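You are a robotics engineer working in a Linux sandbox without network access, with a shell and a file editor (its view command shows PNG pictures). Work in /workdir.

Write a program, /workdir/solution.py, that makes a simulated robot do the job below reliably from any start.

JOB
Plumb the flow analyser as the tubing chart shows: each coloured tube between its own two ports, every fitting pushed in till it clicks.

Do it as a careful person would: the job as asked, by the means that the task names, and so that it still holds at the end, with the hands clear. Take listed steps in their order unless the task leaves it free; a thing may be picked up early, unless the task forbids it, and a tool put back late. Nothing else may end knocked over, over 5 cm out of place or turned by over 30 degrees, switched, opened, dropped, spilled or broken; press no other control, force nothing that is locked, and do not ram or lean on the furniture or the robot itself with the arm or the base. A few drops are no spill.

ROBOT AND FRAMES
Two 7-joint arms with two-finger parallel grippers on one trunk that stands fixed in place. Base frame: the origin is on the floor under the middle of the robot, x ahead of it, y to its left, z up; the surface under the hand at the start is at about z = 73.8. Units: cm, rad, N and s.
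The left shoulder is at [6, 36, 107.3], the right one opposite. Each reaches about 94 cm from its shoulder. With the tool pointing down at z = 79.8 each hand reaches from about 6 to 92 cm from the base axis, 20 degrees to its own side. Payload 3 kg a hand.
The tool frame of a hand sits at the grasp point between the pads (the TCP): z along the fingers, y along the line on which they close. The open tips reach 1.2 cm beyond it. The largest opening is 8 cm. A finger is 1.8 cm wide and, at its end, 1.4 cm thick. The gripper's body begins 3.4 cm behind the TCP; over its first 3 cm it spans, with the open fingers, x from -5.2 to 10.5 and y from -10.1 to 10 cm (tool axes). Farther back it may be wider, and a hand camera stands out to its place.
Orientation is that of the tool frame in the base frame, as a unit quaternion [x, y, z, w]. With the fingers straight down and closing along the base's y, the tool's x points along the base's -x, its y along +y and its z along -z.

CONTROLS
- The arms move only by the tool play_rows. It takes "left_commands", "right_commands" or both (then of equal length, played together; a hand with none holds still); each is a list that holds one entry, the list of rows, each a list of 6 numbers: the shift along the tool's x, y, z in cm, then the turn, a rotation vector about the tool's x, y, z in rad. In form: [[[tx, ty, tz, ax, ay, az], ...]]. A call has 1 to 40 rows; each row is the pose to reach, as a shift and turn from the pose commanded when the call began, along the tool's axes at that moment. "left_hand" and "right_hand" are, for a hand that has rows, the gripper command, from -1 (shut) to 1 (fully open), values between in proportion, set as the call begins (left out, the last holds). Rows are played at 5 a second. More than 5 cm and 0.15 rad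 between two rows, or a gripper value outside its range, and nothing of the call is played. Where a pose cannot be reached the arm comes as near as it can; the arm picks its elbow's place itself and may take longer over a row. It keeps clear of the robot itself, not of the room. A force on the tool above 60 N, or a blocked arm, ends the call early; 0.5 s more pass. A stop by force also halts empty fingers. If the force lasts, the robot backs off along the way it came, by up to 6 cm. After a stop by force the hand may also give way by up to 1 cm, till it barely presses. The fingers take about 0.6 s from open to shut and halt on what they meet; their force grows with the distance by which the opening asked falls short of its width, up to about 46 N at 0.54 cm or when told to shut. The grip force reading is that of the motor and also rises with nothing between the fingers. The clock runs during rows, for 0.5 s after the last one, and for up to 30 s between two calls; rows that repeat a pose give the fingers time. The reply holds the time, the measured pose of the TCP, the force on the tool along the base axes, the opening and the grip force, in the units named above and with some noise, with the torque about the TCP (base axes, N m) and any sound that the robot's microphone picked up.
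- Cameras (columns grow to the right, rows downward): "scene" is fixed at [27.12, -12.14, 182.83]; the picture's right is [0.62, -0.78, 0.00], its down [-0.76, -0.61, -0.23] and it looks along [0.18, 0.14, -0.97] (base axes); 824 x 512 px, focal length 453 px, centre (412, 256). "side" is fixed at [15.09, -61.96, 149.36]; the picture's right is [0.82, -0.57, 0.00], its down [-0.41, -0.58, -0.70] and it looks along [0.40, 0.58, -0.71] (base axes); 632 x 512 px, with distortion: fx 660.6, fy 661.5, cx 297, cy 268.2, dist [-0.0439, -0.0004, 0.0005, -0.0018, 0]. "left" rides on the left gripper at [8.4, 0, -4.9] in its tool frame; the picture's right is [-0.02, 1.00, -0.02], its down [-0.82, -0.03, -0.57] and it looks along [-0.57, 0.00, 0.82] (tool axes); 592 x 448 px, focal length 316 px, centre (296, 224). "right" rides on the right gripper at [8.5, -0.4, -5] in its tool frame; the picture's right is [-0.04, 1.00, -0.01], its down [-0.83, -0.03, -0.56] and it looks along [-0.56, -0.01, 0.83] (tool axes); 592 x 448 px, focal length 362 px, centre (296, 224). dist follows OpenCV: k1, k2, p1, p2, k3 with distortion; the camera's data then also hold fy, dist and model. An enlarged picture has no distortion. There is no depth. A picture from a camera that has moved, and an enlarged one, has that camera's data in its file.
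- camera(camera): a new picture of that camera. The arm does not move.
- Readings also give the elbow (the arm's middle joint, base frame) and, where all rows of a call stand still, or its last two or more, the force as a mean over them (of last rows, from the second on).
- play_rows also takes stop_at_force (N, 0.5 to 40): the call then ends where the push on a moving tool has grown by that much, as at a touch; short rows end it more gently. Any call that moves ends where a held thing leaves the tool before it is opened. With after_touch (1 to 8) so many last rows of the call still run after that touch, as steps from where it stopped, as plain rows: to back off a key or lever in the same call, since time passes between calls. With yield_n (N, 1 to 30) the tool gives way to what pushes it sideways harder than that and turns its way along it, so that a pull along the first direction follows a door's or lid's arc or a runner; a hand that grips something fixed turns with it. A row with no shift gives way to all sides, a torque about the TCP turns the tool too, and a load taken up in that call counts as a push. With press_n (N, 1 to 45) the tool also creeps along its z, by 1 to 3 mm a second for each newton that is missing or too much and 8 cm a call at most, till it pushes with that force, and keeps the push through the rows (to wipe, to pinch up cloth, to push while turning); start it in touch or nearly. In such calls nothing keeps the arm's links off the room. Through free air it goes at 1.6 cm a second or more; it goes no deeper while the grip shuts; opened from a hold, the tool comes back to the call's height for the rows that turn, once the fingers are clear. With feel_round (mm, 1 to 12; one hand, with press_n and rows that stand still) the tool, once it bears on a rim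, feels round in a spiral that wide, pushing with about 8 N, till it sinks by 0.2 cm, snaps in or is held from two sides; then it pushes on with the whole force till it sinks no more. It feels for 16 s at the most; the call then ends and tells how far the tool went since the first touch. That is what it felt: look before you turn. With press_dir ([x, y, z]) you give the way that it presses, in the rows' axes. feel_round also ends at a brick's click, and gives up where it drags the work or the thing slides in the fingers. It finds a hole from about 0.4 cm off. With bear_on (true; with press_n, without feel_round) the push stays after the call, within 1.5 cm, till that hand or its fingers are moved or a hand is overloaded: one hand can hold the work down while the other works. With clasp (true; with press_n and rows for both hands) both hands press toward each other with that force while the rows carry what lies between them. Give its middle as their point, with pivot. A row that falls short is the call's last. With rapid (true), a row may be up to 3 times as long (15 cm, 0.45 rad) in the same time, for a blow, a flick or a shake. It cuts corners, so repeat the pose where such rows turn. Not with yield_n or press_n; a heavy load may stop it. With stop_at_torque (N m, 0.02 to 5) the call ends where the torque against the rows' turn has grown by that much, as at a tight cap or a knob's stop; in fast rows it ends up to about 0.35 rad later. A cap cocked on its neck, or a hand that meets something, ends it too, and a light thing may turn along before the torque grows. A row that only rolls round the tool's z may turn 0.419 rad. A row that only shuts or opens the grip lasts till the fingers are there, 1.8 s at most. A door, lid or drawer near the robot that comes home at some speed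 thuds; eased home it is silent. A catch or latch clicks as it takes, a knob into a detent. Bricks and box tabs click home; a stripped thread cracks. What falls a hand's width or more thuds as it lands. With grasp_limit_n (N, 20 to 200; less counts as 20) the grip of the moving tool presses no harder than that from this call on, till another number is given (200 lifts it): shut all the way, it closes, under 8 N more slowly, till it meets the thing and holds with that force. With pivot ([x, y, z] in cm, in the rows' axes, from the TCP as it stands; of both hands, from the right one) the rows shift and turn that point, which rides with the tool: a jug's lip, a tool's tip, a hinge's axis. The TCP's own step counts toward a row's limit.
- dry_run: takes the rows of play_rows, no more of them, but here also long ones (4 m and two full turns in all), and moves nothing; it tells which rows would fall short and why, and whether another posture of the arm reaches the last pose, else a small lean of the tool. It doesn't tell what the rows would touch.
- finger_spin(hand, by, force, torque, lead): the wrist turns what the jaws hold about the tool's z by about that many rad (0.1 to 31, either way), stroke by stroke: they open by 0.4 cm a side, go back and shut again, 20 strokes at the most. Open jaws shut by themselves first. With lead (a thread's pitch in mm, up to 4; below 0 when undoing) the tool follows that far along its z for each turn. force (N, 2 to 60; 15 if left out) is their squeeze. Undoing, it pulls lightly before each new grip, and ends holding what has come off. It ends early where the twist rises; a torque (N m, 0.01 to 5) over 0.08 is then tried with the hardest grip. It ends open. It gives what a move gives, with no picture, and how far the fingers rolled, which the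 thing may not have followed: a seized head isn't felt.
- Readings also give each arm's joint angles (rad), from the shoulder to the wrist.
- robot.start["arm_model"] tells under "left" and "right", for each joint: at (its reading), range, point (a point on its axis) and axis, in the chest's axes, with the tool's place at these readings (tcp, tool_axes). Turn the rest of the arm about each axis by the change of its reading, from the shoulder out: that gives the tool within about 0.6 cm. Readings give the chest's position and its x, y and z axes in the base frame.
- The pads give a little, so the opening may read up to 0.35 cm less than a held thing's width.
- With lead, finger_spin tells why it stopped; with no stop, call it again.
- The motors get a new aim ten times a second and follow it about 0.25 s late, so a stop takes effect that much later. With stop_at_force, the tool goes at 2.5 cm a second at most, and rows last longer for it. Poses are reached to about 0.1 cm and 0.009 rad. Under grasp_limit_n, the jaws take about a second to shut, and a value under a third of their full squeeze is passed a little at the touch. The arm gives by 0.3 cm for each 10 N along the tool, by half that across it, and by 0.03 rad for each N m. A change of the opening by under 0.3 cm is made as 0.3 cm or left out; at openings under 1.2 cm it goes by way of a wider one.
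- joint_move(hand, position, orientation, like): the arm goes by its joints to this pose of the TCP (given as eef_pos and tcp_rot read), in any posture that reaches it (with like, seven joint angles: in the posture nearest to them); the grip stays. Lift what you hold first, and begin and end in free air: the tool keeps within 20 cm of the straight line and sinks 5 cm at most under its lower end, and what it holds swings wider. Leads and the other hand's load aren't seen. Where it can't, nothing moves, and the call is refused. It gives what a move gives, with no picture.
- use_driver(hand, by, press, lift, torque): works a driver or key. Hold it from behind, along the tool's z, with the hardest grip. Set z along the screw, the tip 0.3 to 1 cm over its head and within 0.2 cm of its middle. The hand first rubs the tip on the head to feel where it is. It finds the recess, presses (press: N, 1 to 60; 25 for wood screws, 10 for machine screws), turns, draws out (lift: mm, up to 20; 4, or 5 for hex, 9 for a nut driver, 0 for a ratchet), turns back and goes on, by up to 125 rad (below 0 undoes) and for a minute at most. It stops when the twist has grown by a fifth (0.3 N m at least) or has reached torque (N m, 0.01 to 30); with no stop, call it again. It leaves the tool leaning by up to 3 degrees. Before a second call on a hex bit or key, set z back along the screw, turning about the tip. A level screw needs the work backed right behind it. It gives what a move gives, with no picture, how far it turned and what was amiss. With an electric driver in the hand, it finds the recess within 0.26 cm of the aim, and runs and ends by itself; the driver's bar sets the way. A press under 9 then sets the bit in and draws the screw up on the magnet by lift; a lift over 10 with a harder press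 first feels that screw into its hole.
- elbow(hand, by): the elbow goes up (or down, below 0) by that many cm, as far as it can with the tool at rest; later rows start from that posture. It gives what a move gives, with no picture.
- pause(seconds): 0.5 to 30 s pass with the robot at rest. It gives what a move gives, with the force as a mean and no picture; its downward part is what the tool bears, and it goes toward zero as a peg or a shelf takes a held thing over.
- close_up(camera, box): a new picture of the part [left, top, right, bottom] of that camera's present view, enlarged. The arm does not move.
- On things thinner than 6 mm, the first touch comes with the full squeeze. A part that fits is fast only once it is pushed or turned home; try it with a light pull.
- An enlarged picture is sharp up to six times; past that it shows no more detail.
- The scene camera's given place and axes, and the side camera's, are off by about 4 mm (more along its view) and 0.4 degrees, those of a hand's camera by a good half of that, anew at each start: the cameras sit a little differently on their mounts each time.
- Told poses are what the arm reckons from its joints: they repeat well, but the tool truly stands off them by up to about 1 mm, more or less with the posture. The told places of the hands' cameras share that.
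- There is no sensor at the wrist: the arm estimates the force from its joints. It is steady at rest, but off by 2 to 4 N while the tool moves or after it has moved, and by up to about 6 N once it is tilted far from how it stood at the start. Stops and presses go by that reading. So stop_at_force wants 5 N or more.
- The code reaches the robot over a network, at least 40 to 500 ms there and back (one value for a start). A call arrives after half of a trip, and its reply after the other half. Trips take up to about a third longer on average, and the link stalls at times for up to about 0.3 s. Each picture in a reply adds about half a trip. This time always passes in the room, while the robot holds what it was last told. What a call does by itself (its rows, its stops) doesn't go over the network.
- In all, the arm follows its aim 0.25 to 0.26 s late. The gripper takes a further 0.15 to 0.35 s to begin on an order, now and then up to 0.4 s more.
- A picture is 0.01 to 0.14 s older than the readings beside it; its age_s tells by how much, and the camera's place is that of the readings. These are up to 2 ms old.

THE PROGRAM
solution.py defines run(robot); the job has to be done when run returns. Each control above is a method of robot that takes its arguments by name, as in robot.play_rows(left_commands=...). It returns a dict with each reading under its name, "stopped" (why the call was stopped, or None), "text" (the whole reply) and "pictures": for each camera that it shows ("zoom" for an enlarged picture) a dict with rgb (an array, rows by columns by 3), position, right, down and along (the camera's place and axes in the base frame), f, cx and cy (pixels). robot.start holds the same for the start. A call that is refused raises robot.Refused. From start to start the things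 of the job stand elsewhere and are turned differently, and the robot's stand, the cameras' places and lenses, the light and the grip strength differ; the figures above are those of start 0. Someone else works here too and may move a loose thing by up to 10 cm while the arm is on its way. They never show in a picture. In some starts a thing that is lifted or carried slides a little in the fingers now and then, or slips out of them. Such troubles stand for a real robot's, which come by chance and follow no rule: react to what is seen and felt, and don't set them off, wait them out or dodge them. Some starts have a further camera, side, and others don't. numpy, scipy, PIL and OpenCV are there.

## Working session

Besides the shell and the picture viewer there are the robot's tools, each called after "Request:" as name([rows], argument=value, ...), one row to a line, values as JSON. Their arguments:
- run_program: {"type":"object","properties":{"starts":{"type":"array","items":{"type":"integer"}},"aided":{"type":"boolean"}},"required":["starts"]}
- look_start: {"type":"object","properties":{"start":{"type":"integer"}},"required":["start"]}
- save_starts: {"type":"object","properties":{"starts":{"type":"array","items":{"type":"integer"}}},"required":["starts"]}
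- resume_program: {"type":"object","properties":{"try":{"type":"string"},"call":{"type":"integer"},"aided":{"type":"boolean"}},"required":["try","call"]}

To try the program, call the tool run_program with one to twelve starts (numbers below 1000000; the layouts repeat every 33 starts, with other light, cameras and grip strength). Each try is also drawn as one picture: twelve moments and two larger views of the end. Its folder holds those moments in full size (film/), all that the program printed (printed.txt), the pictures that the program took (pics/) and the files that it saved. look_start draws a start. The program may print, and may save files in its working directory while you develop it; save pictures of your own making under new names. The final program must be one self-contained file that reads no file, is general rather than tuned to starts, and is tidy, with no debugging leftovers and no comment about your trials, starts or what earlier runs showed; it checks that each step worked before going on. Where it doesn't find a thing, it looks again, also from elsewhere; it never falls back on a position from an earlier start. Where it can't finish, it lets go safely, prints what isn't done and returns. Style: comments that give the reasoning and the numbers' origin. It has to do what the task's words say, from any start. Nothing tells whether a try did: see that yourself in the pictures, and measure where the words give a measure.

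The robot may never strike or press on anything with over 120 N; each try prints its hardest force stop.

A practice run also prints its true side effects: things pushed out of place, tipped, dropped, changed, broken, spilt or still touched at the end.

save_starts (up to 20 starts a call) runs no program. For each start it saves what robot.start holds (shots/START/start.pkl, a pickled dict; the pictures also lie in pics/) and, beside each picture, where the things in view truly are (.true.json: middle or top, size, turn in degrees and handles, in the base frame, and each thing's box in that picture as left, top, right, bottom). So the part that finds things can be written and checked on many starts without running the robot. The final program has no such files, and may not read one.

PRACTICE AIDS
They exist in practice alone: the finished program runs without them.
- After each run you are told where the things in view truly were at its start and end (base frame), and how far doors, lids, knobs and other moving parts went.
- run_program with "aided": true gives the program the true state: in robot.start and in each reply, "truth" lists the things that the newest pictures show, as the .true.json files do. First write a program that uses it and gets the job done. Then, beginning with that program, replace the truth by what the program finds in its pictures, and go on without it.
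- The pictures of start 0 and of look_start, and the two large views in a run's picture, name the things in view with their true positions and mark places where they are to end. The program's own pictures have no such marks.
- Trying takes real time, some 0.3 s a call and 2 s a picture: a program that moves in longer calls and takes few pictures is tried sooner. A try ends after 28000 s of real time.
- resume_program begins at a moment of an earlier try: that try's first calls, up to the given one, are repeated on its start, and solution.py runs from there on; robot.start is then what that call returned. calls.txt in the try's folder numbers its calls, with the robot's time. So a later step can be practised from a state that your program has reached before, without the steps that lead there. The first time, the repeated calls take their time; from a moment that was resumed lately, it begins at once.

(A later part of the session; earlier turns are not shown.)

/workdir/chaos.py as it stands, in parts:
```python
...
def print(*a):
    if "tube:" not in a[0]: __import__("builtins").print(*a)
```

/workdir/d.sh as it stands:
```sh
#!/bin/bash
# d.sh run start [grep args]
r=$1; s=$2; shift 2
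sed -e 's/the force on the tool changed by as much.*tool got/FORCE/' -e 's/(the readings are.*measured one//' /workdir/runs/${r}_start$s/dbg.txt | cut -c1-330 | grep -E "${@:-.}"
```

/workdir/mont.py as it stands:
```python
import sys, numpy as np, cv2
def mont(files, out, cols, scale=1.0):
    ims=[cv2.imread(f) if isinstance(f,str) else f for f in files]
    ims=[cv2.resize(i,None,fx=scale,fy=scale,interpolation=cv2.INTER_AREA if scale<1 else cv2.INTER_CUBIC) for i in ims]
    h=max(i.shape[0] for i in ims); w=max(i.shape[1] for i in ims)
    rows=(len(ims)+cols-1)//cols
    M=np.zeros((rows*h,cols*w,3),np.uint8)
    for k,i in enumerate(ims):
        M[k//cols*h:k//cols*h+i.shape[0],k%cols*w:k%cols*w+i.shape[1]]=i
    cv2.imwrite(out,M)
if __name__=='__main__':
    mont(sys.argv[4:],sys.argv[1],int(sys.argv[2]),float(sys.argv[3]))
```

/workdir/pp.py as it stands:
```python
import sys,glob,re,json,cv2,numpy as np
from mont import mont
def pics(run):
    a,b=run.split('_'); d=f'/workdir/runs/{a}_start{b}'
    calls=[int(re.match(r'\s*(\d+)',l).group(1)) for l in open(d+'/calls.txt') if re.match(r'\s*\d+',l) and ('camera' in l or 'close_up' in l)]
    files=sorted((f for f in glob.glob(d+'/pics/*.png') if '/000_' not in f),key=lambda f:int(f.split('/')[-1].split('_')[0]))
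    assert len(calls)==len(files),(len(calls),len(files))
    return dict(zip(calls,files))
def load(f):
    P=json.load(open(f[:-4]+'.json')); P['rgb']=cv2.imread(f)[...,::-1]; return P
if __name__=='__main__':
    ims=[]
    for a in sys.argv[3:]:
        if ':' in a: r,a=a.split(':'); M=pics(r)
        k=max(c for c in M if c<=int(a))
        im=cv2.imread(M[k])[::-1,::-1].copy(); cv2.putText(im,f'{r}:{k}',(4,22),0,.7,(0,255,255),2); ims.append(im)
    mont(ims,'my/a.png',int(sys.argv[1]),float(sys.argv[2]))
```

Request:
run_program(starts=[34,69,77,70,82,80,101,114,72,73,74,75], aided=true)

```text
start 34: the program ran to its end; ended at 1315 s after 562 calls; force stops 0; side effects: none; picture: runs/025_start34/film.png
truly, at the start (base frame, cm): red analyser tube middle [59.3, 20.2, 73.7]; red tube fitting middle [70.6, 20.2, 74.1], turned -112.0 degrees; red tube fitting middle [67.4, 12.4, 74.1], turned -112.0 degrees; blue analyser tube middle [59.9, -9.4, 73.8]; blue tube fitting middle [69.7, -3.2, 74.1], turned -74.0 degrees; blue tube fitting middle [70.6, -11.6, 74.1], turned -82.0 degrees; yellow analyser tube middle [50.1, 15.2, 73.7]; yellow tube fitting middle [59.8, 21.0, 74.1], turned -81.0 degrees; yellow tube fitting middle [61.1, 12.7, 74.1], turned -81.0 degrees; green analyser tube middle [52.1, -24.2, 73.6]; green tube fitting middle [62.8, -20.6, 74.1], turned -93.0 degrees; green tube fitting middle [62.3, -29.0, 74.1], turned -93.0 degrees; purple analyser tube middle [62.0, -6.6, 73.7]; purple tube fitting middle [70.5, 0.8, 74.1], turned -74.0 degrees; purple tube fitting middle [73.3, -7.2, 74.1], turned -71.0 degrees
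truly, at the end (base frame, cm): red analyser tube middle [66.9, 15.2, 75.9]; red tube fitting middle [74.0, 28.0, 78.0], turned -84.0 degrees; red tube fitting middle [76.1, 3.7, 78.0], turned -85.0 degrees; blue analyser tube middle [65.4, 14.8, 75.7]; blue tube fitting middle [74.5, 23.0, 78.0], turned -85.0 degrees; blue tube fitting middle [75.8, 8.4, 78.1], turned -85.0 degrees; yellow analyser tube middle [66.6, 7.8, 75.6]; yellow tube fitting middle [74.9, 17.9, 78.1], turned -85.0 degrees; yellow tube fitting middle [76.6, -1.0, 78.0], turned -85.0 degrees; green analyser tube middle [67.4, -11.8, 75.8]; green tube fitting middle [77.0, -6.2, 78.1], turned -85.0 degrees; green tube fitting middle [77.9, -16.1, 78.1], turned -86.0 degrees; purple analyser tube middle [69.0, -27.9, 75.6]; purple tube fitting middle [78.4, -21.6, 78.0], turned -85.0 degrees; purple tube fitting middle [79.3, -32.8, 78.1], turned -85.0 degrees
All ten fittings are home.

start 69: the program ran to its end; ended at 1222 s after 643 calls; force stops 0; side effects: none; picture: runs/025_start69/film.png
truly, at the start (base frame, cm): red analyser tube middle [51.1, 29.6, 73.8]; red tube fitting middle [62.0, 27.0, 74.2], turned -124.0 degrees; red tube fitting middle [57.3, 20.2, 74.1], turned -125.0 degrees; blue analyser tube middle [45.1, -9.4, 73.7]; blue tube fitting middle [51.4, -0.1, 74.1], turned -56.0 degrees; blue tube fitting middle [56.1, -7.0, 74.1], turned -56.0 degrees; yellow analyser tube middle [54.2, 36.0, 73.8]; yellow tube fitting middle [63.0, 42.8, 74.1], turned -75.0 degrees; yellow tube fitting middle [65.6, 34.7, 74.1], turned -75.0 degrees; green analyser tube middle [52.9, -25.1, 73.7]; green tube fitting middle [60.7, -16.9, 74.1], turned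 -66.0 degrees; green tube fitting middle [64.1, -24.6, 74.1], turned -66.0 degrees; purple analyser tube middle [54.1, 11.2, 73.7]; purple tube fitting middle [65.4, 11.4, 74.1], turned -111.0 degrees; purple tube fitting middle [62.5, 3.6, 74.1], turned -111.0 degrees
truly, at the end (base frame, cm): red analyser tube middle [61.6, 29.1, 75.6]; red tube fitting middle [69.0, 41.5, 78.1], turned -86.0 degrees; red tube fitting middle [70.2, 17.2, 78.1], turned -89.0 degrees; blue analyser tube middle [60.0, 28.5, 75.6]; blue tube fitting middle [69.3, 36.5, 78.1], turned -87.0 degrees; blue tube fitting middle [70.0, 21.9, 78.2], turned -88.0 degrees; yellow analyser tube middle [60.8, 21.7, 75.6]; yellow tube fitting middle [69.5, 31.3, 78.1], turned -87.0 degrees; yellow tube fitting middle [70.4, 12.4, 78.1], turned -88.0 degrees; green analyser tube middle [60.9, 1.0, 75.8]; green tube fitting middle [70.7, 7.1, 78.2], turned -88.0 degrees; green tube fitting middle [71.1, -2.8, 78.1], turned -87.0 degrees; purple analyser tube middle [61.7, -14.2, 75.9]; purple tube fitting middle [71.4, -8.3, 78.2], turned -87.0 degrees; purple tube fitting middle [71.9, -19.5, 78.2], turned -87.0 degrees
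All ten fittings are home.

start 77: the program ran to its end; ended at 1217 s after 614 calls; force stops 0; side effects: none; picture: runs/025_start77/film.png
truly, at the start (base frame, cm): red analyser tube middle [56.2, 3.9, 73.8]; red tube fitting middle [66.8, 7.5, 74.1], turned -93.0 degrees; red tube fitting middle [66.3, -0.9, 74.1], turned -93.0 degrees; blue analyser tube middle [48.9, -19.7, 73.7]; blue tube fitting middle [55.3, -10.6, 74.1], turned -57.0 degrees; blue tube fitting middle [59.8, -17.7, 74.1], turned -57.0 degrees; yellow analyser tube middle [50.2, 34.7, 73.7]; yellow tube fitting middle [61.3, 36.2, 74.1], turned -104.0 degrees; yellow tube fitting middle [59.2, 28.1, 74.1], turned -104.0 degrees; green analyser tube middle [54.8, -30.1, 73.7]; green tube fitting middle [65.9, -30.3, 74.1], turned -113.0 degrees; green tube fitting middle [62.6, -38.0, 74.1], turned -113.0 degrees; purple analyser tube middle [54.5, -0.9, 73.7]; purple tube fitting middle [65.0, 2.8, 74.1], turned -92.0 degrees; purple tube fitting middle [64.7, -5.6, 74.1], turned -93.0 degrees
truly, at the end (base frame, cm): red analyser tube middle [66.2, 18.3, 75.5]; red tube fitting middle [74.5, 30.2, 77.9], turned -91.0 degrees; red tube fitting middle [74.1, 5.9, 77.9], turned -91.0 degrees; blue analyser tube middle [64.6, 18.1, 75.5]; blue tube fitting middle [74.4, 25.4, 77.9], turned -91.0 degrees; blue tube fitting middle [74.1, 10.3, 77.9], turned -92.0 degrees; yellow analyser tube middle [64.9, 11.3, 75.9]; yellow tube fitting middle [74.3, 20.6, 77.9], turned -91.0 degrees; yellow tube fitting middle [74.0, 1.4, 77.8], turned -91.0 degrees; green analyser tube middle [63.9, -8.8, 75.6]; green tube fitting middle [73.9, -3.5, 77.9], turned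 -91.0 degrees; green tube fitting middle [73.7, -14.0, 77.9], turned -91.0 degrees; purple analyser tube middle [63.6, -24.9, 75.5]; purple tube fitting middle [73.6, -19.2, 77.9], turned -91.0 degrees; purple tube fitting middle [73.4, -30.6, 77.9], turned -91.0 degrees
All ten fittings are home.

start 70: the program ran to its end; ended at 1248 s after 612 calls; force stops 0; side effects: none; picture: runs/025_start70/film.png
truly, at the start (base frame, cm): red analyser tube middle [54.7, 13.4, 74.7]; red tube fitting middle [64.5, 18.9, 75.0], turned -84.0 degrees; red tube fitting middle [65.3, 10.5, 75.0], turned -84.0 degrees; blue analyser tube middle [48.9, -14.2, 74.6]; blue tube fitting middle [58.1, -7.7, 75.0], turned -76.0 degrees; blue tube fitting middle [60.0, -15.9, 75.0], turned -76.0 degrees; yellow analyser tube middle [40.0, 31.7, 74.6]; yellow tube fitting middle [51.1, 33.2, 75.0], turned -105.0 degrees; yellow tube fitting middle [49.0, 25.0, 75.0], turned -105.0 degrees; green analyser tube middle [47.2, -34.1, 74.6]; green tube fitting middle [57.4, -29.4, 75.0], turned -87.0 degrees; green tube fitting middle [57.8, -37.7, 75.0], turned -87.0 degrees; purple analyser tube middle [45.0, 9.6, 74.6]; purple tube fitting middle [56.2, 10.0, 75.0], turned -110.0 degrees; purple tube fitting middle [53.4, 2.1, 75.0], turned -110.0 degrees; tubing chart middle [93.6, 7.6, 90.1], turned -100.0 degrees
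truly, at the end (base frame, cm): red analyser tube middle [61.1, 20.1, 76.3]; red tube fitting middle [69.5, 31.8, 78.9], turned -91.0 degrees; red tube fitting middle [68.6, 7.5, 78.8], turned -90.0 degrees; blue analyser tube middle [59.4, 20.0, 76.5]; blue tube fitting middle [69.3, 26.9, 78.9], turned -92.0 degrees; blue tube fitting middle [68.8, 12.1, 78.9], turned -92.0 degrees; yellow analyser tube middle [59.5, 13.0, 76.9]; yellow tube fitting middle [69.1, 21.9, 78.9], turned -92.0 degrees; yellow tube fitting middle [68.5, 2.9, 78.9], turned -92.0 degrees; green analyser tube middle [58.2, -7.2, 76.5]; green tube fitting middle [68.3, -2.2, 78.9], turned -92.0 degrees; green tube fitting middle [68.0, -12.4, 78.9], turned -92.0 degrees; purple analyser tube middle [57.7, -23.2, 76.7]; purple tube fitting middle [67.8, -17.7, 78.9], turned -92.0 degrees; purple tube fitting middle [67.4, -29.1, 78.9], turned -92.0 degrees
All ten fittings are home.

start 82: the program ran to its end; ended at 1181 s after 587 calls; force stops 0; side effects: none; picture: runs/025_start82/film.png
truly, at the start (base frame, cm): red analyser tube middle [51.2, 9.5, 73.4]; red tube fitting middle [59.5, 17.0, 73.8], turned -70.0 degrees; red tube fitting middle [62.4, 9.1, 73.8], turned -70.0 degrees; blue analyser tube middle [49.6, -17.7, 73.4]; blue tube fitting middle [58.2, -10.5, 73.8], turned -72.0 degrees; blue tube fitting middle [60.7, -18.5, 73.8], turned -72.0 degrees; yellow analyser tube middle [43.7, 31.6, 73.4]; yellow tube fitting middle [54.9, 31.0, 73.8], turned -115.0 degrees; yellow tube fitting middle [51.3, 23.4, 73.8], turned -115.0 degrees; green analyser tube middle [62.3, -31.9, 73.4]; green tube fitting middle [72.5, -27.2, 73.8], turned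 -87.0 degrees; green tube fitting middle [72.9, -35.6, 73.8], turned -87.0 degrees; purple analyser tube middle [57.1, -0.7, 73.4]; purple tube fitting middle [68.1, 1.2, 73.8], turned -102.0 degrees; purple tube fitting middle [66.3, -7.0, 73.8], turned -102.0 degrees
truly, at the end (base frame, cm): red analyser tube middle [63.6, 19.4, 75.2]; red tube fitting middle [70.3, 32.3, 77.6], turned -83.0 degrees; red tube fitting middle [73.0, 8.1, 77.6], turned -84.0 degrees; blue analyser tube middle [62.0, 19.0, 75.3]; blue tube fitting middle [70.8, 27.5, 77.6], turned -83.0 degrees; blue tube fitting middle [72.5, 12.6, 77.6], turned -84.0 degrees; yellow analyser tube middle [63.4, 12.2, 75.1]; yellow tube fitting middle [71.4, 22.6, 77.6], turned -83.0 degrees; yellow tube fitting middle [73.5, 3.6, 77.6], turned -84.0 degrees; green analyser tube middle [64.8, -7.8, 75.3]; green tube fitting middle [74.0, -1.4, 77.6], turned -83.0 degrees; green tube fitting middle [75.2, -11.7, 77.6], turned -84.0 degrees; purple analyser tube middle [66.5, -23.7, 75.3]; purple tube fitting middle [75.7, -16.9, 77.6], turned -83.0 degrees; purple tube fitting middle [77.0, -28.2, 77.6], turned -84.0 degrees
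All ten fittings are home.

start 80: the program ran to its end; ended at 1387 s after 656 calls; force stops 0; side effects: none; picture: runs/025_start80/film.png
truly, at the start (base frame, cm): red analyser tube middle [45.5, 3.8, 74.2]; red tube fitting middle [54.9, 10.0, 74.6], turned -79.0 degrees; red tube fitting middle [56.4, 1.7, 74.6], turned -78.0 degrees; blue analyser tube middle [46.4, -22.4, 74.2]; blue tube fitting middle [57.5, -21.7, 74.6], turned -108.0 degrees; blue tube fitting middle [54.9, -29.6, 74.6], turned -108.0 degrees; yellow analyser tube middle [51.0, 17.6, 74.2]; yellow tube fitting middle [59.9, 24.3, 74.6], turned -75.0 degrees; yellow tube fitting middle [62.1, 16.2, 74.6], turned -75.0 degrees; green analyser tube middle [51.2, -33.6, 74.2]; green tube fitting middle [62.4, -36.6, 74.6], turned -133.0 degrees; green tube fitting middle [56.6, -42.8, 74.6], turned -133.0 degrees; purple analyser tube middle [54.1, 3.7, 74.2]; purple tube fitting middle [65.3, 3.9, 74.6], turned -111.0 degrees; purple tube fitting middle [62.2, -4.0, 74.6], turned -111.0 degrees
truly, at the end (base frame, cm): red analyser tube middle [62.6, 11.7, 75.8]; red tube fitting middle [71.6, 23.3, 78.3], turned -94.0 degrees; red tube fitting middle [69.7, -0.9, 78.3], turned -96.0 degrees; blue analyser tube middle [61.2, 12.7, 76.3]; blue tube fitting middle [71.2, 18.5, 78.3], turned -94.0 degrees; blue tube fitting middle [70.0, 3.5, 78.4], turned -94.0 degrees; yellow analyser tube middle [61.0, 4.9, 76.0]; yellow tube fitting middle [70.8, 13.7, 78.3], turned -94.0 degrees; yellow tube fitting middle [69.3, -5.4, 78.3], turned -95.0 degrees; green analyser tube middle [58.6, -15.8, 76.1]; green tube fitting middle [68.9, -10.4, 78.3], turned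 -95.0 degrees; green tube fitting middle [68.1, -20.8, 78.3], turned -95.0 degrees; purple analyser tube middle [57.4, -31.0, 76.1]; purple tube fitting middle [67.7, -26.0, 78.3], turned -94.0 degrees; purple tube fitting middle [66.8, -37.3, 78.4], turned -94.0 degrees
All ten fittings are home.

start 101: the program ran to its end; ended at 1176 s after 570 calls; force stops 0; side effects: none; picture: runs/025_start101/film.png
truly, at the start (base frame, cm): red analyser tube middle [47.4, 2.5, 73.6]; red tube fitting middle [57.7, 7.2, 74.1], turned -88.0 degrees; red tube fitting middle [58.0, -1.2, 74.1], turned -88.0 degrees; blue analyser tube middle [46.3, -16.8, 73.6]; blue tube fitting middle [54.2, -8.8, 74.1], turned -66.0 degrees; blue tube fitting middle [57.6, -16.4, 74.1], turned -66.0 degrees; yellow analyser tube middle [47.8, 23.5, 73.6]; yellow tube fitting middle [54.2, 32.8, 74.1], turned -56.0 degrees; yellow tube fitting middle [58.8, 25.8, 74.1], turned -56.0 degrees; green analyser tube middle [53.0, -43.7, 73.6]; green tube fitting middle [60.3, -35.2, 74.1], turned -63.0 degrees; green tube fitting middle [64.2, -42.6, 74.1], turned -63.0 degrees; purple analyser tube middle [54.6, -1.5, 73.8]; purple tube fitting middle [65.1, 2.4, 74.1], turned -92.0 degrees; purple tube fitting middle [64.9, -6.0, 74.1], turned -92.0 degrees
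truly, at the end (base frame, cm): red analyser tube middle [59.9, 17.6, 75.5]; red tube fitting middle [67.7, 29.8, 78.0], turned -88.0 degrees; red tube fitting middle [68.2, 5.4, 78.0], turned -90.0 degrees; blue analyser tube middle [58.2, 17.3, 75.7]; blue tube fitting middle [67.8, 24.8, 78.0], turned -89.0 degrees; blue tube fitting middle [68.1, 10.1, 78.1], turned -89.0 degrees; yellow analyser tube middle [58.8, 9.8, 75.7]; yellow tube fitting middle [67.9, 19.7, 78.0], turned -89.0 degrees; yellow tube fitting middle [68.3, 0.8, 78.0], turned -89.0 degrees; green analyser tube middle [58.5, -10.0, 75.6]; green tube fitting middle [68.4, -4.5, 78.0], turned -89.0 degrees; green tube fitting middle [68.5, -14.5, 78.0], turned -89.0 degrees; purple analyser tube middle [58.8, -26.3, 75.7]; purple tube fitting middle [68.7, -19.9, 78.0], turned -89.0 degrees; purple tube fitting middle [68.9, -31.2, 78.0], turned -89.0 degrees
All ten fittings are home.

start 114: the program ran to its end; ended at 1395 s after 647 calls; force stops 0; side effects: none; picture: runs/025_start114/film.png
truly, at the start (base frame, cm): red analyser tube middle [57.5, 2.8, 74.8]; red tube fitting middle [64.8, 11.5, 75.2], turned -62.0 degrees; red tube fitting middle [68.7, 4.1, 75.2], turned -62.0 degrees; blue analyser tube middle [65.1, -22.7, 74.8]; blue tube fitting middle [74.3, -16.2, 75.2], turned -76.0 degrees; blue tube fitting middle [76.3, -24.3, 75.2], turned -76.0 degrees; yellow analyser tube middle [59.8, 25.7, 74.8]; yellow tube fitting middle [71.1, 26.0, 75.2], turned -111.0 degrees; yellow tube fitting middle [68.2, 18.1, 75.2], turned -111.0 degrees; green analyser tube middle [68.1, -45.0, 74.8]; green tube fitting middle [78.4, -40.4, 75.2], turned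 -88.0 degrees; green tube fitting middle [78.7, -48.8, 75.2], turned -88.0 degrees; purple analyser tube middle [62.0, -8.6, 74.8]; purple tube fitting middle [70.0, -0.7, 75.2], turned -67.0 degrees; purple tube fitting middle [73.3, -8.4, 75.2], turned -67.0 degrees
truly, at the end (base frame, cm): red analyser tube middle [70.2, 11.3, 76.8]; red tube fitting middle [77.5, 24.0, 79.2], turned -86.0 degrees; red tube fitting middle [78.8, -0.4, 79.2], turned -87.0 degrees; blue analyser tube middle [69.0, 12.3, 78.3]; blue tube fitting middle [77.8, 18.9, 79.2], turned 95.0 degrees; blue tube fitting middle [78.6, 4.3, 79.2], turned 94.0 degrees; yellow analyser tube middle [69.4, 3.9, 76.7]; yellow tube fitting middle [78.1, 13.8, 79.2], turned -86.0 degrees; yellow tube fitting middle [79.1, -5.1, 79.2], turned -88.0 degrees; green analyser tube middle [69.6, -16.0, 76.7]; green tube fitting middle [79.4, -10.4, 79.2], turned -87.0 degrees; green tube fitting middle [79.8, -20.3, 79.2], turned -87.0 degrees; purple analyser tube middle [70.5, -32.0, 76.9]; purple tube fitting middle [80.1, -25.8, 79.3], turned -87.0 degrees; purple tube fitting middle [80.7, -37.0, 79.2], turned -87.0 degrees
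All ten fittings are home.

start 72: the program ran to its end; ended at 1331 s after 682 calls; force stops 0; side effects: none; picture: runs/025_start72/film.png
truly, at the start (base frame, cm): red analyser tube middle [60.5, 26.6, 73.9]; red tube fitting middle [70.5, 31.8, 74.3], turned -85.0 degrees; red tube fitting middle [71.3, 23.5, 74.3], turned -85.0 degrees; blue analyser tube middle [54.6, -8.1, 73.9]; blue tube fitting middle [63.3, -1.0, 74.3], turned -73.0 degrees; blue tube fitting middle [65.8, -9.1, 74.3], turned -73.0 degrees; yellow analyser tube middle [47.9, 27.9, 73.8]; yellow tube fitting middle [57.9, 33.0, 74.3], turned -85.0 degrees; yellow tube fitting middle [58.6, 24.7, 74.3], turned -84.0 degrees; green analyser tube middle [59.8, -17.8, 73.9]; green tube fitting middle [70.9, -19.3, 74.3], turned -120.0 degrees; green tube fitting middle [66.8, -26.6, 74.3], turned -120.0 degrees; purple analyser tube middle [55.9, 10.9, 73.9]; purple tube fitting middle [67.0, 12.1, 74.3], turned -106.0 degrees; purple tube fitting middle [64.7, 4.0, 74.3], turned -106.0 degrees
truly, at the end (base frame, cm): red analyser tube middle [68.6, 26.9, 75.6]; red tube fitting middle [76.0, 39.5, 78.1], turned -87.0 degrees; red tube fitting middle [77.1, 15.2, 78.1], turned -88.0 degrees; blue analyser tube middle [66.9, 26.8, 75.7]; blue tube fitting middle [76.2, 34.6, 78.1], turned -87.0 degrees; blue tube fitting middle [76.9, 19.7, 78.1], turned -88.0 degrees; yellow analyser tube middle [67.7, 19.8, 75.7]; yellow tube fitting middle [76.4, 29.7, 78.1], turned -87.0 degrees; yellow tube fitting middle [77.4, 10.6, 78.1], turned -87.0 degrees; green analyser tube middle [68.0, 0.2, 75.9]; green tube fitting middle [77.6, 5.5, 78.1], turned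 -87.0 degrees; green tube fitting middle [78.1, -4.7, 78.1], turned -87.0 degrees; purple analyser tube middle [68.7, -16.1, 75.8]; purple tube fitting middle [78.3, -10.0, 78.1], turned -87.0 degrees; purple tube fitting middle [78.9, -21.4, 78.1], turned -87.0 degrees
All ten fittings are home.

start 73: the program ran to its end; ended at 1211 s after 608 calls; force stops 0; side effects: none; picture: runs/025_start73/film.png
truly, at the start (base frame, cm): red analyser tube middle [48.6, 17.5, 73.6]; red tube fitting middle [59.1, 19.4, 74.0], turned -108.0 degrees; red tube fitting middle [58.7, 12.0, 74.0], turned -98.0 degrees; blue analyser tube middle [40.8, -11.0, 73.6]; blue tube fitting middle [52.1, -9.4, 74.0], turned -104.0 degrees; blue tube fitting middle [49.9, -17.6, 74.0], turned -101.0 degrees; yellow analyser tube middle [54.5, 26.3, 73.7]; yellow tube fitting middle [63.2, 33.7, 74.0], turned -71.0 degrees; yellow tube fitting middle [65.7, 25.6, 74.0], turned -71.0 degrees; green analyser tube middle [49.5, -18.7, 73.5]; green tube fitting middle [60.8, -18.2, 74.0], turned -109.0 degrees; green tube fitting middle [58.0, -26.1, 74.0], turned -109.0 degrees; purple analyser tube middle [44.8, 5.0, 73.5]; purple tube fitting middle [56.1, 4.4, 74.0], turned -115.0 degrees; purple tube fitting middle [52.5, -3.2, 74.0], turned -115.0 degrees; tubing chart middle [88.2, -8.0, 89.0], turned -94.0 degrees
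truly, at the end (base frame, cm): red analyser tube middle [61.1, 19.9, 75.7]; red tube fitting middle [70.6, 30.9, 78.0], turned -96.0 degrees; red tube fitting middle [67.8, 6.6, 78.0], turned -97.0 degrees; blue analyser tube middle [59.5, 20.1, 75.5]; blue tube fitting middle [70.0, 25.8, 78.0], turned -96.0 degrees; blue tube fitting middle [68.3, 11.4, 78.0], turned -95.0 degrees; yellow analyser tube middle [59.2, 12.2, 75.5]; yellow tube fitting middle [69.4, 20.6, 78.0], turned -96.0 degrees; yellow tube fitting middle [67.3, 1.9, 78.0], turned -97.0 degrees; green analyser tube middle [56.1, -7.2, 75.7]; green tube fitting middle [66.6, -3.5, 78.0], turned -96.0 degrees; green tube fitting middle [65.5, -13.1, 78.0], turned -97.0 degrees; purple analyser tube middle [54.3, -23.0, 75.6]; purple tube fitting middle [64.9, -18.7, 78.0], turned -97.0 degrees; purple tube fitting middle [63.6, -29.8, 78.0], turned -97.0 degrees
All ten fittings are home.

start 74: the program ran to its end; ended at 1466 s after 603 calls; force stops 1, the hardest at 60 N; side effects: none; picture: runs/025_start74/film.png
truly, at the start (base frame, cm): red analyser tube middle [47.7, 13.2, 74.5]; red tube fitting middle [58.5, 16.4, 74.9], turned -96.0 degrees; red tube fitting middle [57.7, 8.0, 74.9], turned -96.0 degrees; blue analyser tube middle [57.8, -17.3, 74.5]; blue tube fitting middle [68.5, -13.6, 74.9], turned -93.0 degrees; blue tube fitting middle [68.1, -22.0, 74.9], turned -93.0 degrees; yellow analyser tube middle [59.9, 43.1, 74.5]; yellow tube fitting middle [71.1, 43.8, 74.9], turned -108.0 degrees; yellow tube fitting middle [68.5, 35.8, 74.9], turned -108.0 degrees; green analyser tube middle [59.0, -37.8, 74.5]; green tube fitting middle [67.0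, -29.9, 74.9], turned -67.0 degrees; green tube fitting middle [70.3, -37.7, 74.9], turned -67.0 degrees; purple analyser tube middle [56.9, -3.7, 74.5]; purple tube fitting middle [67.5, 0.0, 74.9], turned -93.0 degrees; purple tube fitting middle [67.1, -8.4, 74.9], turned -93.0 degrees; tubing chart middle [96.3, 0.0, 89.4], turned -80.0 degrees
truly, at the end (base frame, cm): red analyser tube middle [63.7, 19.0, 76.3]; red tube fitting middle [71.3, 31.3, 78.9], turned -88.0 degrees; red tube fitting middle [72.1, 6.9, 78.8], turned -90.0 degrees; blue analyser tube middle [62.0, 18.7, 76.4]; blue tube fitting middle [71.4, 26.2, 78.9], turned -88.0 degrees; blue tube fitting middle [71.9, 11.6, 78.9], turned -89.0 degrees; yellow analyser tube middle [62.6, 11.3, 76.8]; yellow tube fitting middle [71.6, 21.1, 78.9], turned -88.0 degrees; yellow tube fitting middle [72.3, 2.2, 78.9], turned -87.0 degrees; green analyser tube middle [62.6, -8.6, 76.5]; green tube fitting middle [72.4, -3.1, 78.9], turned -87.0 degrees; green tube fitting middle [72.8, -13.0, 78.9], turned -88.0 degrees; purple analyser tube middle [63.2, -24.5, 76.5]; purple tube fitting middle [73.0, -18.5, 78.9], turned -88.0 degrees; purple tube fitting middle [73.3, -29.8, 78.9], turned -88.0 degrees
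All ten fittings are home.

start 75: the program ran to its end; ended at 1325 s after 640 calls; force stops 0; side effects: none; picture: runs/025_start75/film.png
truly, at the start (base frame, cm): red analyser tube middle [46.4, 10.0, 74.0]; red tube fitting middle [57.6, 10.8, 74.4], turned -108.0 degrees; red tube fitting middle [55.0, 2.8, 74.4], turned -108.0 degrees; blue analyser tube middle [53.1, -16.4, 74.1]; blue tube fitting middle [63.9, -19.5, 74.4], turned -128.0 degrees; blue tube fitting middle [58.7, -26.2, 74.4], turned -128.0 degrees; yellow analyser tube middle [55.3, 17.7, 74.0]; yellow tube fitting middle [66.3, 19.6, 74.4], turned -102.0 degrees; yellow tube fitting middle [64.5, 11.4, 74.4], turned -102.0 degrees; green analyser tube middle [43.2, -41.7, 74.0]; green tube fitting middle [54.3, -43.0, 74.4], turned -119.0 degrees; green tube fitting middle [50.3, -50.4, 74.4], turned -119.0 degrees; purple analyser tube middle [46.5, -10.2, 74.0]; purple tube fitting middle [57.3, -7.1, 74.4], turned -96.0 degrees; purple tube fitting middle [56.4, -15.4, 74.4], turned -96.0 degrees
truly, at the end (base frame, cm): red analyser tube middle [59.8, 6.6, 76.1]; red tube fitting middle [68.8, 17.8, 78.2], turned -92.0 degrees; red tube fitting middle [67.1, -6.4, 78.2], turned -95.0 degrees; blue analyser tube middle [58.3, 6.2, 75.9]; blue tube fitting middle [68.4, 13.0, 78.2], turned -94.0 degrees; blue tube fitting middle [67.4, -1.9, 78.3], turned -94.0 degrees; yellow analyser tube middle [58.4, -0.7, 75.7]; yellow tube fitting middle [68.1, 8.0, 78.2], turned -93.0 degrees; yellow tube fitting middle [66.8, -11.0, 78.2], turned -95.0 degrees; green analyser tube middle [56.2, -21.1, 75.8]; green tube fitting middle [66.4, -16.1, 78.2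], turned -95.0 degrees; green tube fitting middle [65.7, -26.3, 78.2], turned -94.0 degrees; purple analyser tube middle [55.0, -36.4, 76.2]; purple tube fitting middle [65.4, -31.6, 78.2], turned -94.0 degrees; purple tube fitting middle [64.5, -42.9, 78.3], turned -96.0 degrees; amber link tube middle [63.7, 68.7, 76.4], turned -94.0 degrees
All ten fittings are home.
```

```bash
cd /workdir && for s in 34 69 77 70 82 80 101 114 72 73 74 75; do echo "-- $s"; ./d.sh 025 $s 'TROUBLE|not seen|MISSED|ENTERED|MOVE|blocked' | grep -v 'heard: thud' | cut -c1-210; done
```

```text
-- 34
#138 TROUBLE yellow test drop
#321 TROUBLE purple test drop
#424 TROUBLE green test drop
#447 TROUBLE green test drop
-- 69
#205 blocked 10.00 0
#216 blocked 10.00 0
#227 blocked 10.00 1
#263 TROUBLE yellow test drop
#286 TROUBLE yellow test drop
#312 TROUBLE yellow test drop
#420 TROUBLE blue test drop
#448 TROUBLE blue test drop
-- 77
#94 TROUBLE red test drop
#228 TROUBLE purple test drop
#256 TROUBLE yellow test drop
#345 blocked 10.00 0
#356 blocked 10.00 1
#366 MOVE right stopped in row 5 (right hand): FORCE [] [54.76 -8.26 75.95] [54.74 -8.27 74.74] [0.70 1.30 1.60] 0.30
#394 TROUBLE purple test drop
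#418 TROUBLE purple test drop
-- 70
#125 TROUBLE red test drop
#187 TROUBLE blue test drop
#212 TROUBLE blue test drop
#363 TROUBLE green test drop
#500 TROUBLE yellow test drop
-- 82
#133 TROUBLE yellow test drop
#160 TROUBLE yellow test drop
#223 TROUBLE yellow test drop
#365 TROUBLE purple test drop
#433 TROUBLE purple test drop
-- 80
#54 TROUBLE red test drop
#81 TROUBLE red test drop
#193 TROUBLE red test drop
#354 TROUBLE yellow test drop
#528 TROUBLE green test drop
-- 101
#91 TROUBLE purple test drop
#114 TROUBLE purple test drop
#179 TROUBLE red test drop
#206 TROUBLE red test drop
#232 TROUBLE red test drop
-- 114
#133 TROUBLE yellow test drop
#237 TROUBLE red test drop
#266 TROUBLE red test drop
#294 TROUBLE red test drop
#317 TROUBLE red test drop
#516 push ENTERED -0.53:1 -0.46:5 -0.37:6 -0.25:11 -0.20:14 -0.11:18 0.04:18 0.08:22 0.09:29 0.09:34 0.09:41 0.12:46 0.12:44 0.12:44 0.12:45 0.12:46 0.12:45 0.12:44 0.12:51 0.12:49 | [-0.12 0.01 0.02] [49.22 -0
-- 72
#112 TROUBLE red test drop
#138 TROUBLE red test drop
#165 TROUBLE red test drop
#231 TROUBLE red test drop
#239 blocked 10.00 0
#257 blocked 10.00 0
#261 MOVE left stopped in row 8 (left hand): FORCE [] [66.24 17.54 74.81] [66.23 17.66 74.55] [-0.80 0.60 -0.10] 2.63
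#325 TROUBLE purple test drop
-- 73
#57 TROUBLE red test drop
#84 TROUBLE red test drop
#150 TROUBLE yellow test drop
#158 blocked 10.00 0
#167 MOVE left stopped in row 8 (left hand): FORCE [] [50.81 7.40 74.85] [50.76 7.46 74.65] [1.20 -0.70 1.20] 0.29
#187 TROUBLE yellow test drop
#447 TROUBLE purple test drop
-- 74
#61 TROUBLE red test drop
#168 TROUBLE blue test drop
#272 TROUBLE purple test drop
#336 TROUBLE yellow test drop
#352 MOVE left stopped in row 1 (left hand): the force on the tool passed its limit at 60 N  [] [64.82 4.20 75.83] [64.88 4.21 75.75] [1.80 -0.70 -0.30] 1.53
#352 TROUBLE yellow the left arm stopped short
#411 TROUBLE purple test drop
-- 75
#132 push MISSED -0.57:2 -0.45:5 -0.43:11 -0.41:16
#183 TROUBLE yellow test drop
#330 TROUBLE red test drop
#392 TROUBLE blue test drop
#501 TROUBLE green test drop
#530 TROUBLE green test drop
```

View /workdir/runs/025_start114/film.png

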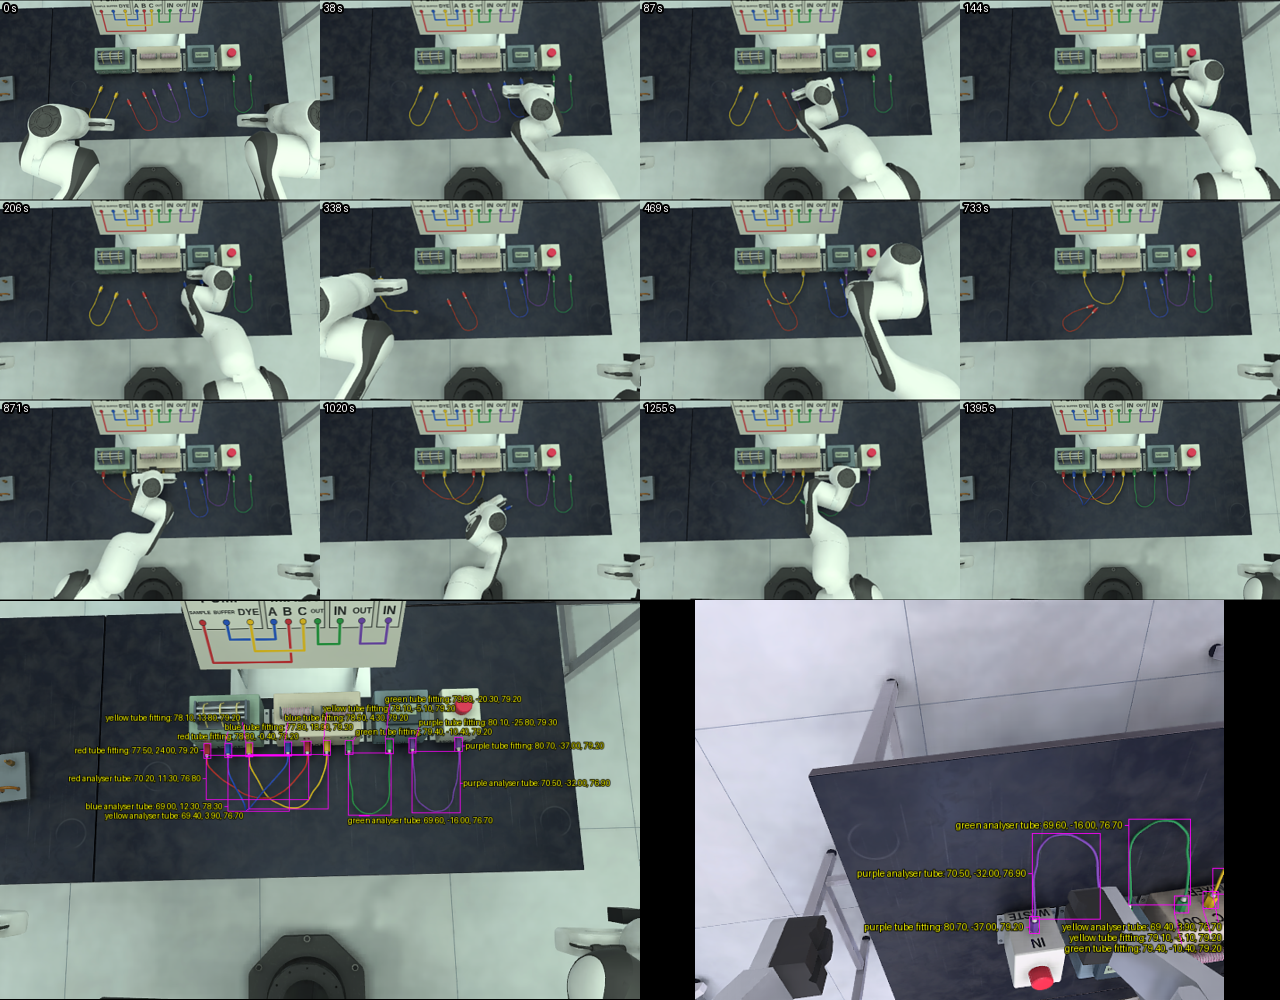

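```bash
cd /workdir && ./d.sh 025 74 | sed -n '/^#336/,/^#40[0-9]/p' | head -30; ./d.sh 025 74 panel; sed -n 346,356p runs/025_start74/calls.txt; python3 pp.py 3 0.8 025_74:340 345 349 360 366 372
```

```text
#336 CHAOS drop at [60.95 4.91 85.28]
#336 TROUBLE yellow test drop
#341 cross [y/r:8,y/b:7,b/r:8,b/p:5,p/r:7]
#341 scan [(y,8,3,-43),(p,19,-10,58),(p,17,-14,89)]
#341 options [4.94 5.03]
#341 == yellow 5 left t 865.90
#348 two m0.85 s1.028 p1 r4 err [0.03 -0.05 -0.02] y-0 truep0
#352 MOVE left stopped in row 1 (left hand): the force on the tool passed its limit at 60 N  [] [64.82 4.20 75.83] [64.88 4.21 75.75] [1.80 -0.70 -0.30] 1.53
#352 TROUBLE yellow the left arm stopped short
#358 cross [y/r:6,y/b:13,b/r:6,b/p:2,p/r:13,p/b:1]
#358 scan [(y,8,3,-37),(p,19,-10,58),(p,17,-14,87)]
#358 options [8.30 8.38]
#358 == yellow 5 left t 905.40
#365 two m0.83 s1.033 p1 r3 err [0.04 0.01 -0.03] y-0 truep0
#369 grasp 1.45 short -0.00 cost 2.29 lean 21.31 askew 16.00 [1.40 -1.10 2.90] 25.00 [0.57 0.80 -0.08 1.92 -0.12 0.05 0.30]
#373 held m0.92 s1.032 p-2 r13 vs guess [0.11 -0.02 0.04] y-0.9 err [0.01 0.02 -0.11] y0 truep-2
#373 port 5 [0.01 0.02] 0.83
#386 push True -0.64:6 -0.57:9 -0.46:12 -0.41:14 -0.33:17 | [-0.05 -0.00 0.02] [19.99 0.67 2.30] 1.50
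#396 cross [y/r:6,y/b:6,b/r:10,b/p:7,p/r:12]
#396 scan [(g,7,-30,21),(g,5,-38,21),(p,18,-10,57),(p,17,-14,86)]
#396 order [p,g] 3.67
#396 options [14.33 6.56 43.68 5.35]
#396 == purple 9 right t 984.30
#403 two m0.87 s1.040 p-6 r58 err [0.03 0.07 -0.08] y1 truep-7
#32 panel [73.46 0.81 74.18] 1.92 (red,blue,yellow,blue,red,yellow,green,green,purple,purple)
346 880.1 s play_rows
347 881.8 s pause
348 882.3 s camera
349 884.5 s play_rows
350 886.5 s play_rows
351 889.2 s play_rows
352 890.7 s play_rows
353 892.0 s play_rows
354 894.2 s play_rows
355 901.4 s play_rows
356 903.8 s play_rows
```

View /workdir/my/a.png

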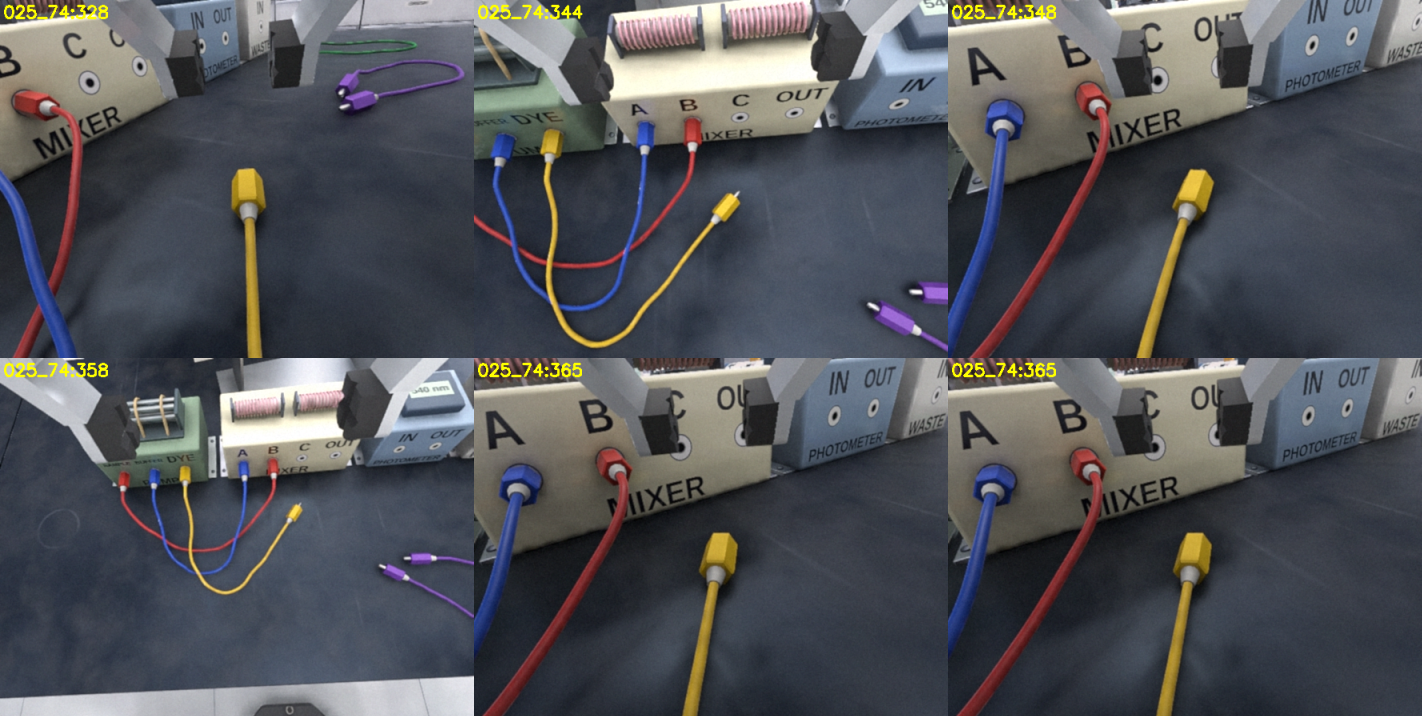

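```bash
cd /workdir && cat > solution.py <<'E'
def run(robot):
    still=[[[0]*6]*5]
    r=robot.play_rows(left_commands=still,left_hand=-1)
    print(r["stopped"],r["t"],r["left_eef_pos"],r["left_force"],r["left_opening"],r["left_grip_force"])
E
```

```text
(no output)
```

Request:
resume_program(try="025_start74", call=351, aided=true)

```text
start 74: the program ran to its end; ended at 891 s after 1 calls; force stops 1, the hardest at 60 N; side effects: none; picture: runs/026_start74/film.png
truly, at the start (base frame, cm): red analyser tube middle [47.7, 13.2, 74.5]; red tube fitting middle [58.5, 16.4, 74.9], turned -96.0 degrees; red tube fitting middle [57.7, 8.0, 74.9], turned -96.0 degrees; blue analyser tube middle [57.8, -17.3, 74.5]; blue tube fitting middle [68.5, -13.6, 74.9], turned -93.0 degrees; blue tube fitting middle [68.1, -22.0, 74.9], turned -93.0 degrees; yellow analyser tube middle [59.9, 43.1, 74.5]; yellow tube fitting middle [71.1, 43.8, 74.9], turned -108.0 degrees; yellow tube fitting middle [68.5, 35.8, 74.9], turned -108.0 degrees; green analyser tube middle [59.0, -37.8, 74.5]; green tube fitting middle [67.0, -29.9, 74.9], turned -67.0 degrees; green tube fitting middle [70.3, -37.7, 74.9], turned -67.0 degrees; purple analyser tube middle [56.9, -3.7, 74.5]; purple tube fitting middle [67.5, 0.0, 74.9], turned -93.0 degrees; purple tube fitting middle [67.1, -8.4, 74.9], turned -93.0 degrees; tubing chart middle [96.3, 0.0, 89.4], turned -80.0 degrees
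truly, at the end (base frame, cm): red analyser tube middle [63.7, 19.0, 76.3]; red tube fitting middle [71.3, 31.3, 78.9], turned -88.0 degrees; red tube fitting middle [72.1, 6.9, 78.8], turned -90.0 degrees; blue analyser tube middle [62.0, 18.7, 76.5]; blue tube fitting middle [71.4, 26.2, 78.9], turned -88.0 degrees; blue tube fitting middle [71.9, 11.6, 78.9], turned -88.0 degrees; yellow analyser tube middle [59.5, 15.2, 75.4]; yellow tube fitting middle [71.6, 21.1, 78.9], turned -88.0 degrees; yellow tube fitting middle [65.7, 3.8, 74.9], turned -123.0 degrees; green analyser tube middle [59.0, -37.8, 74.5]; green tube fitting middle [67.0, -29.9, 74.9], turned -67.0 degrees; green tube fitting middle [70.3, -37.7, 74.9], turned -67.0 degrees; purple analyser tube middle [52.2, -21.1, 74.6]; purple tube fitting middle [55.4, -9.7, 74.9], turned -31.0 degrees; purple tube fitting middle [57.2, -13.8, 75.0], turned -4.0 degrees; tubing chart middle [96.3, 0.0, 89.4], turned -80.0 degrees
stopped in row 1 (left hand): the force on the tool passed its limit at 60 N (the readings are from after the stop); the commanded pose is now the measured one 890.7 [64.81, 4.21, 75.82] [1.8, -0.7, -0.3] 1.53 25.4
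```

```bash
cd /workdir && cat > solution.py <<'E'
def run(robot):
    still=[[[0]*6]*5]
    for k in (dict(left_hand=-1,grasp_limit_n=20),dict(left_hand=-1,grasp_limit_n=200),{}):
        r=robot.play_rows(left_commands=still,**k)
        print(r["stopped"],r["t"],r["left_eef_pos"],r["left_force"],r["left_opening"],r["left_grip_force"])
E
```

```text
(no output)
```

Request:
resume_program(try="025_start74", call=351, aided=true)

```text
start 74: the program ran to its end; ended at 896 s after 3 calls; force stops 0; side effects: fia yellow b is still touched; picture: runs/027_start74/film.png
truly, at the start (base frame, cm): red analyser tube middle [47.7, 13.2, 74.5]; red tube fitting middle [58.5, 16.4, 74.9], turned -96.0 degrees; red tube fitting middle [57.7, 8.0, 74.9], turned -96.0 degrees; blue analyser tube middle [57.8, -17.3, 74.5]; blue tube fitting middle [68.5, -13.6, 74.9], turned -93.0 degrees; blue tube fitting middle [68.1, -22.0, 74.9], turned -93.0 degrees; yellow analyser tube middle [59.9, 43.1, 74.5]; yellow tube fitting middle [71.1, 43.8, 74.9], turned -108.0 degrees; yellow tube fitting middle [68.5, 35.8, 74.9], turned -108.0 degrees; green analyser tube middle [59.0, -37.8, 74.5]; green tube fitting middle [67.0, -29.9, 74.9], turned -67.0 degrees; green tube fitting middle [70.3, -37.7, 74.9], turned -67.0 degrees; purple analyser tube middle [56.9, -3.7, 74.5]; purple tube fitting middle [67.5, 0.0, 74.9], turned -93.0 degrees; purple tube fitting middle [67.1, -8.4, 74.9], turned -93.0 degrees; tubing chart middle [96.3, 0.0, 89.4], turned -80.0 degrees
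truly, at the end (base frame, cm): red analyser tube middle [63.7, 19.0, 76.3]; red tube fitting middle [71.3, 31.3, 78.9], turned -88.0 degrees; red tube fitting middle [72.1, 6.9, 78.8], turned -90.0 degrees; blue analyser tube middle [62.0, 18.7, 76.5]; blue tube fitting middle [71.4, 26.2, 78.9], turned -88.0 degrees; blue tube fitting middle [71.9, 11.6, 78.9], turned -88.0 degrees; yellow analyser tube middle [59.5, 15.2, 75.4]; yellow tube fitting middle [71.6, 21.1, 78.9], turned -88.0 degrees; yellow tube fitting middle [65.7, 3.7, 75.0], turned -117.0 degrees; green analyser tube middle [59.0, -37.8, 74.5]; green tube fitting middle [67.0, -29.9, 74.9], turned -67.0 degrees; green tube fitting middle [70.3, -37.7, 74.9], turned -67.0 degrees; purple analyser tube middle [52.2, -21.1, 74.6]; purple tube fitting middle [55.4, -9.7, 74.9], turned -31.0 degrees; purple tube fitting middle [57.2, -13.8, 75.0], turned -4.0 degrees; tubing chart middle [96.3, 0.0, 89.4], turned -80.0 degrees
None 891.9 [64.91, 4.16, 75.91] [0.3, -0.3, 3.7] 1.5 16.6
None 893.9 [64.92, 4.16, 75.91] [0.5, -0.3, 3.5] 1.5 15.9
None 896.0 [64.93, 4.15, 75.91] [0.7, -0.4, 3.5] 1.5 16.1
```

```bash
cd /workdir && cat > solution.py <<'E'
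def run(robot):
    still=[[[0]*6]*5]
    o=lambda w:w/4-1
    for k in (dict(left_hand=o(.6),grasp_limit_n=20),dict(left_hand=-1,grasp_limit_n=200),{},
              dict(left_hand=o(2.6)),dict(left_hand=-1,grasp_limit_n=20),dict(left_hand=-1,grasp_limit_n=100),dict(left_hand=o(.5),grasp_limit_n=200),dict(left_hand=-1),
              dict(left_hand=o(2.6)),dict(left_hand=-1,grasp_limit_n=100),{}):
        r=robot.play_rows(left_commands=still,**k)
        print(k,r["stopped"],r["t"],r["left_eef_pos"],r["left_force"],r["left_opening"],r["left_grip_force"])
E
```

```text
(no output)
```

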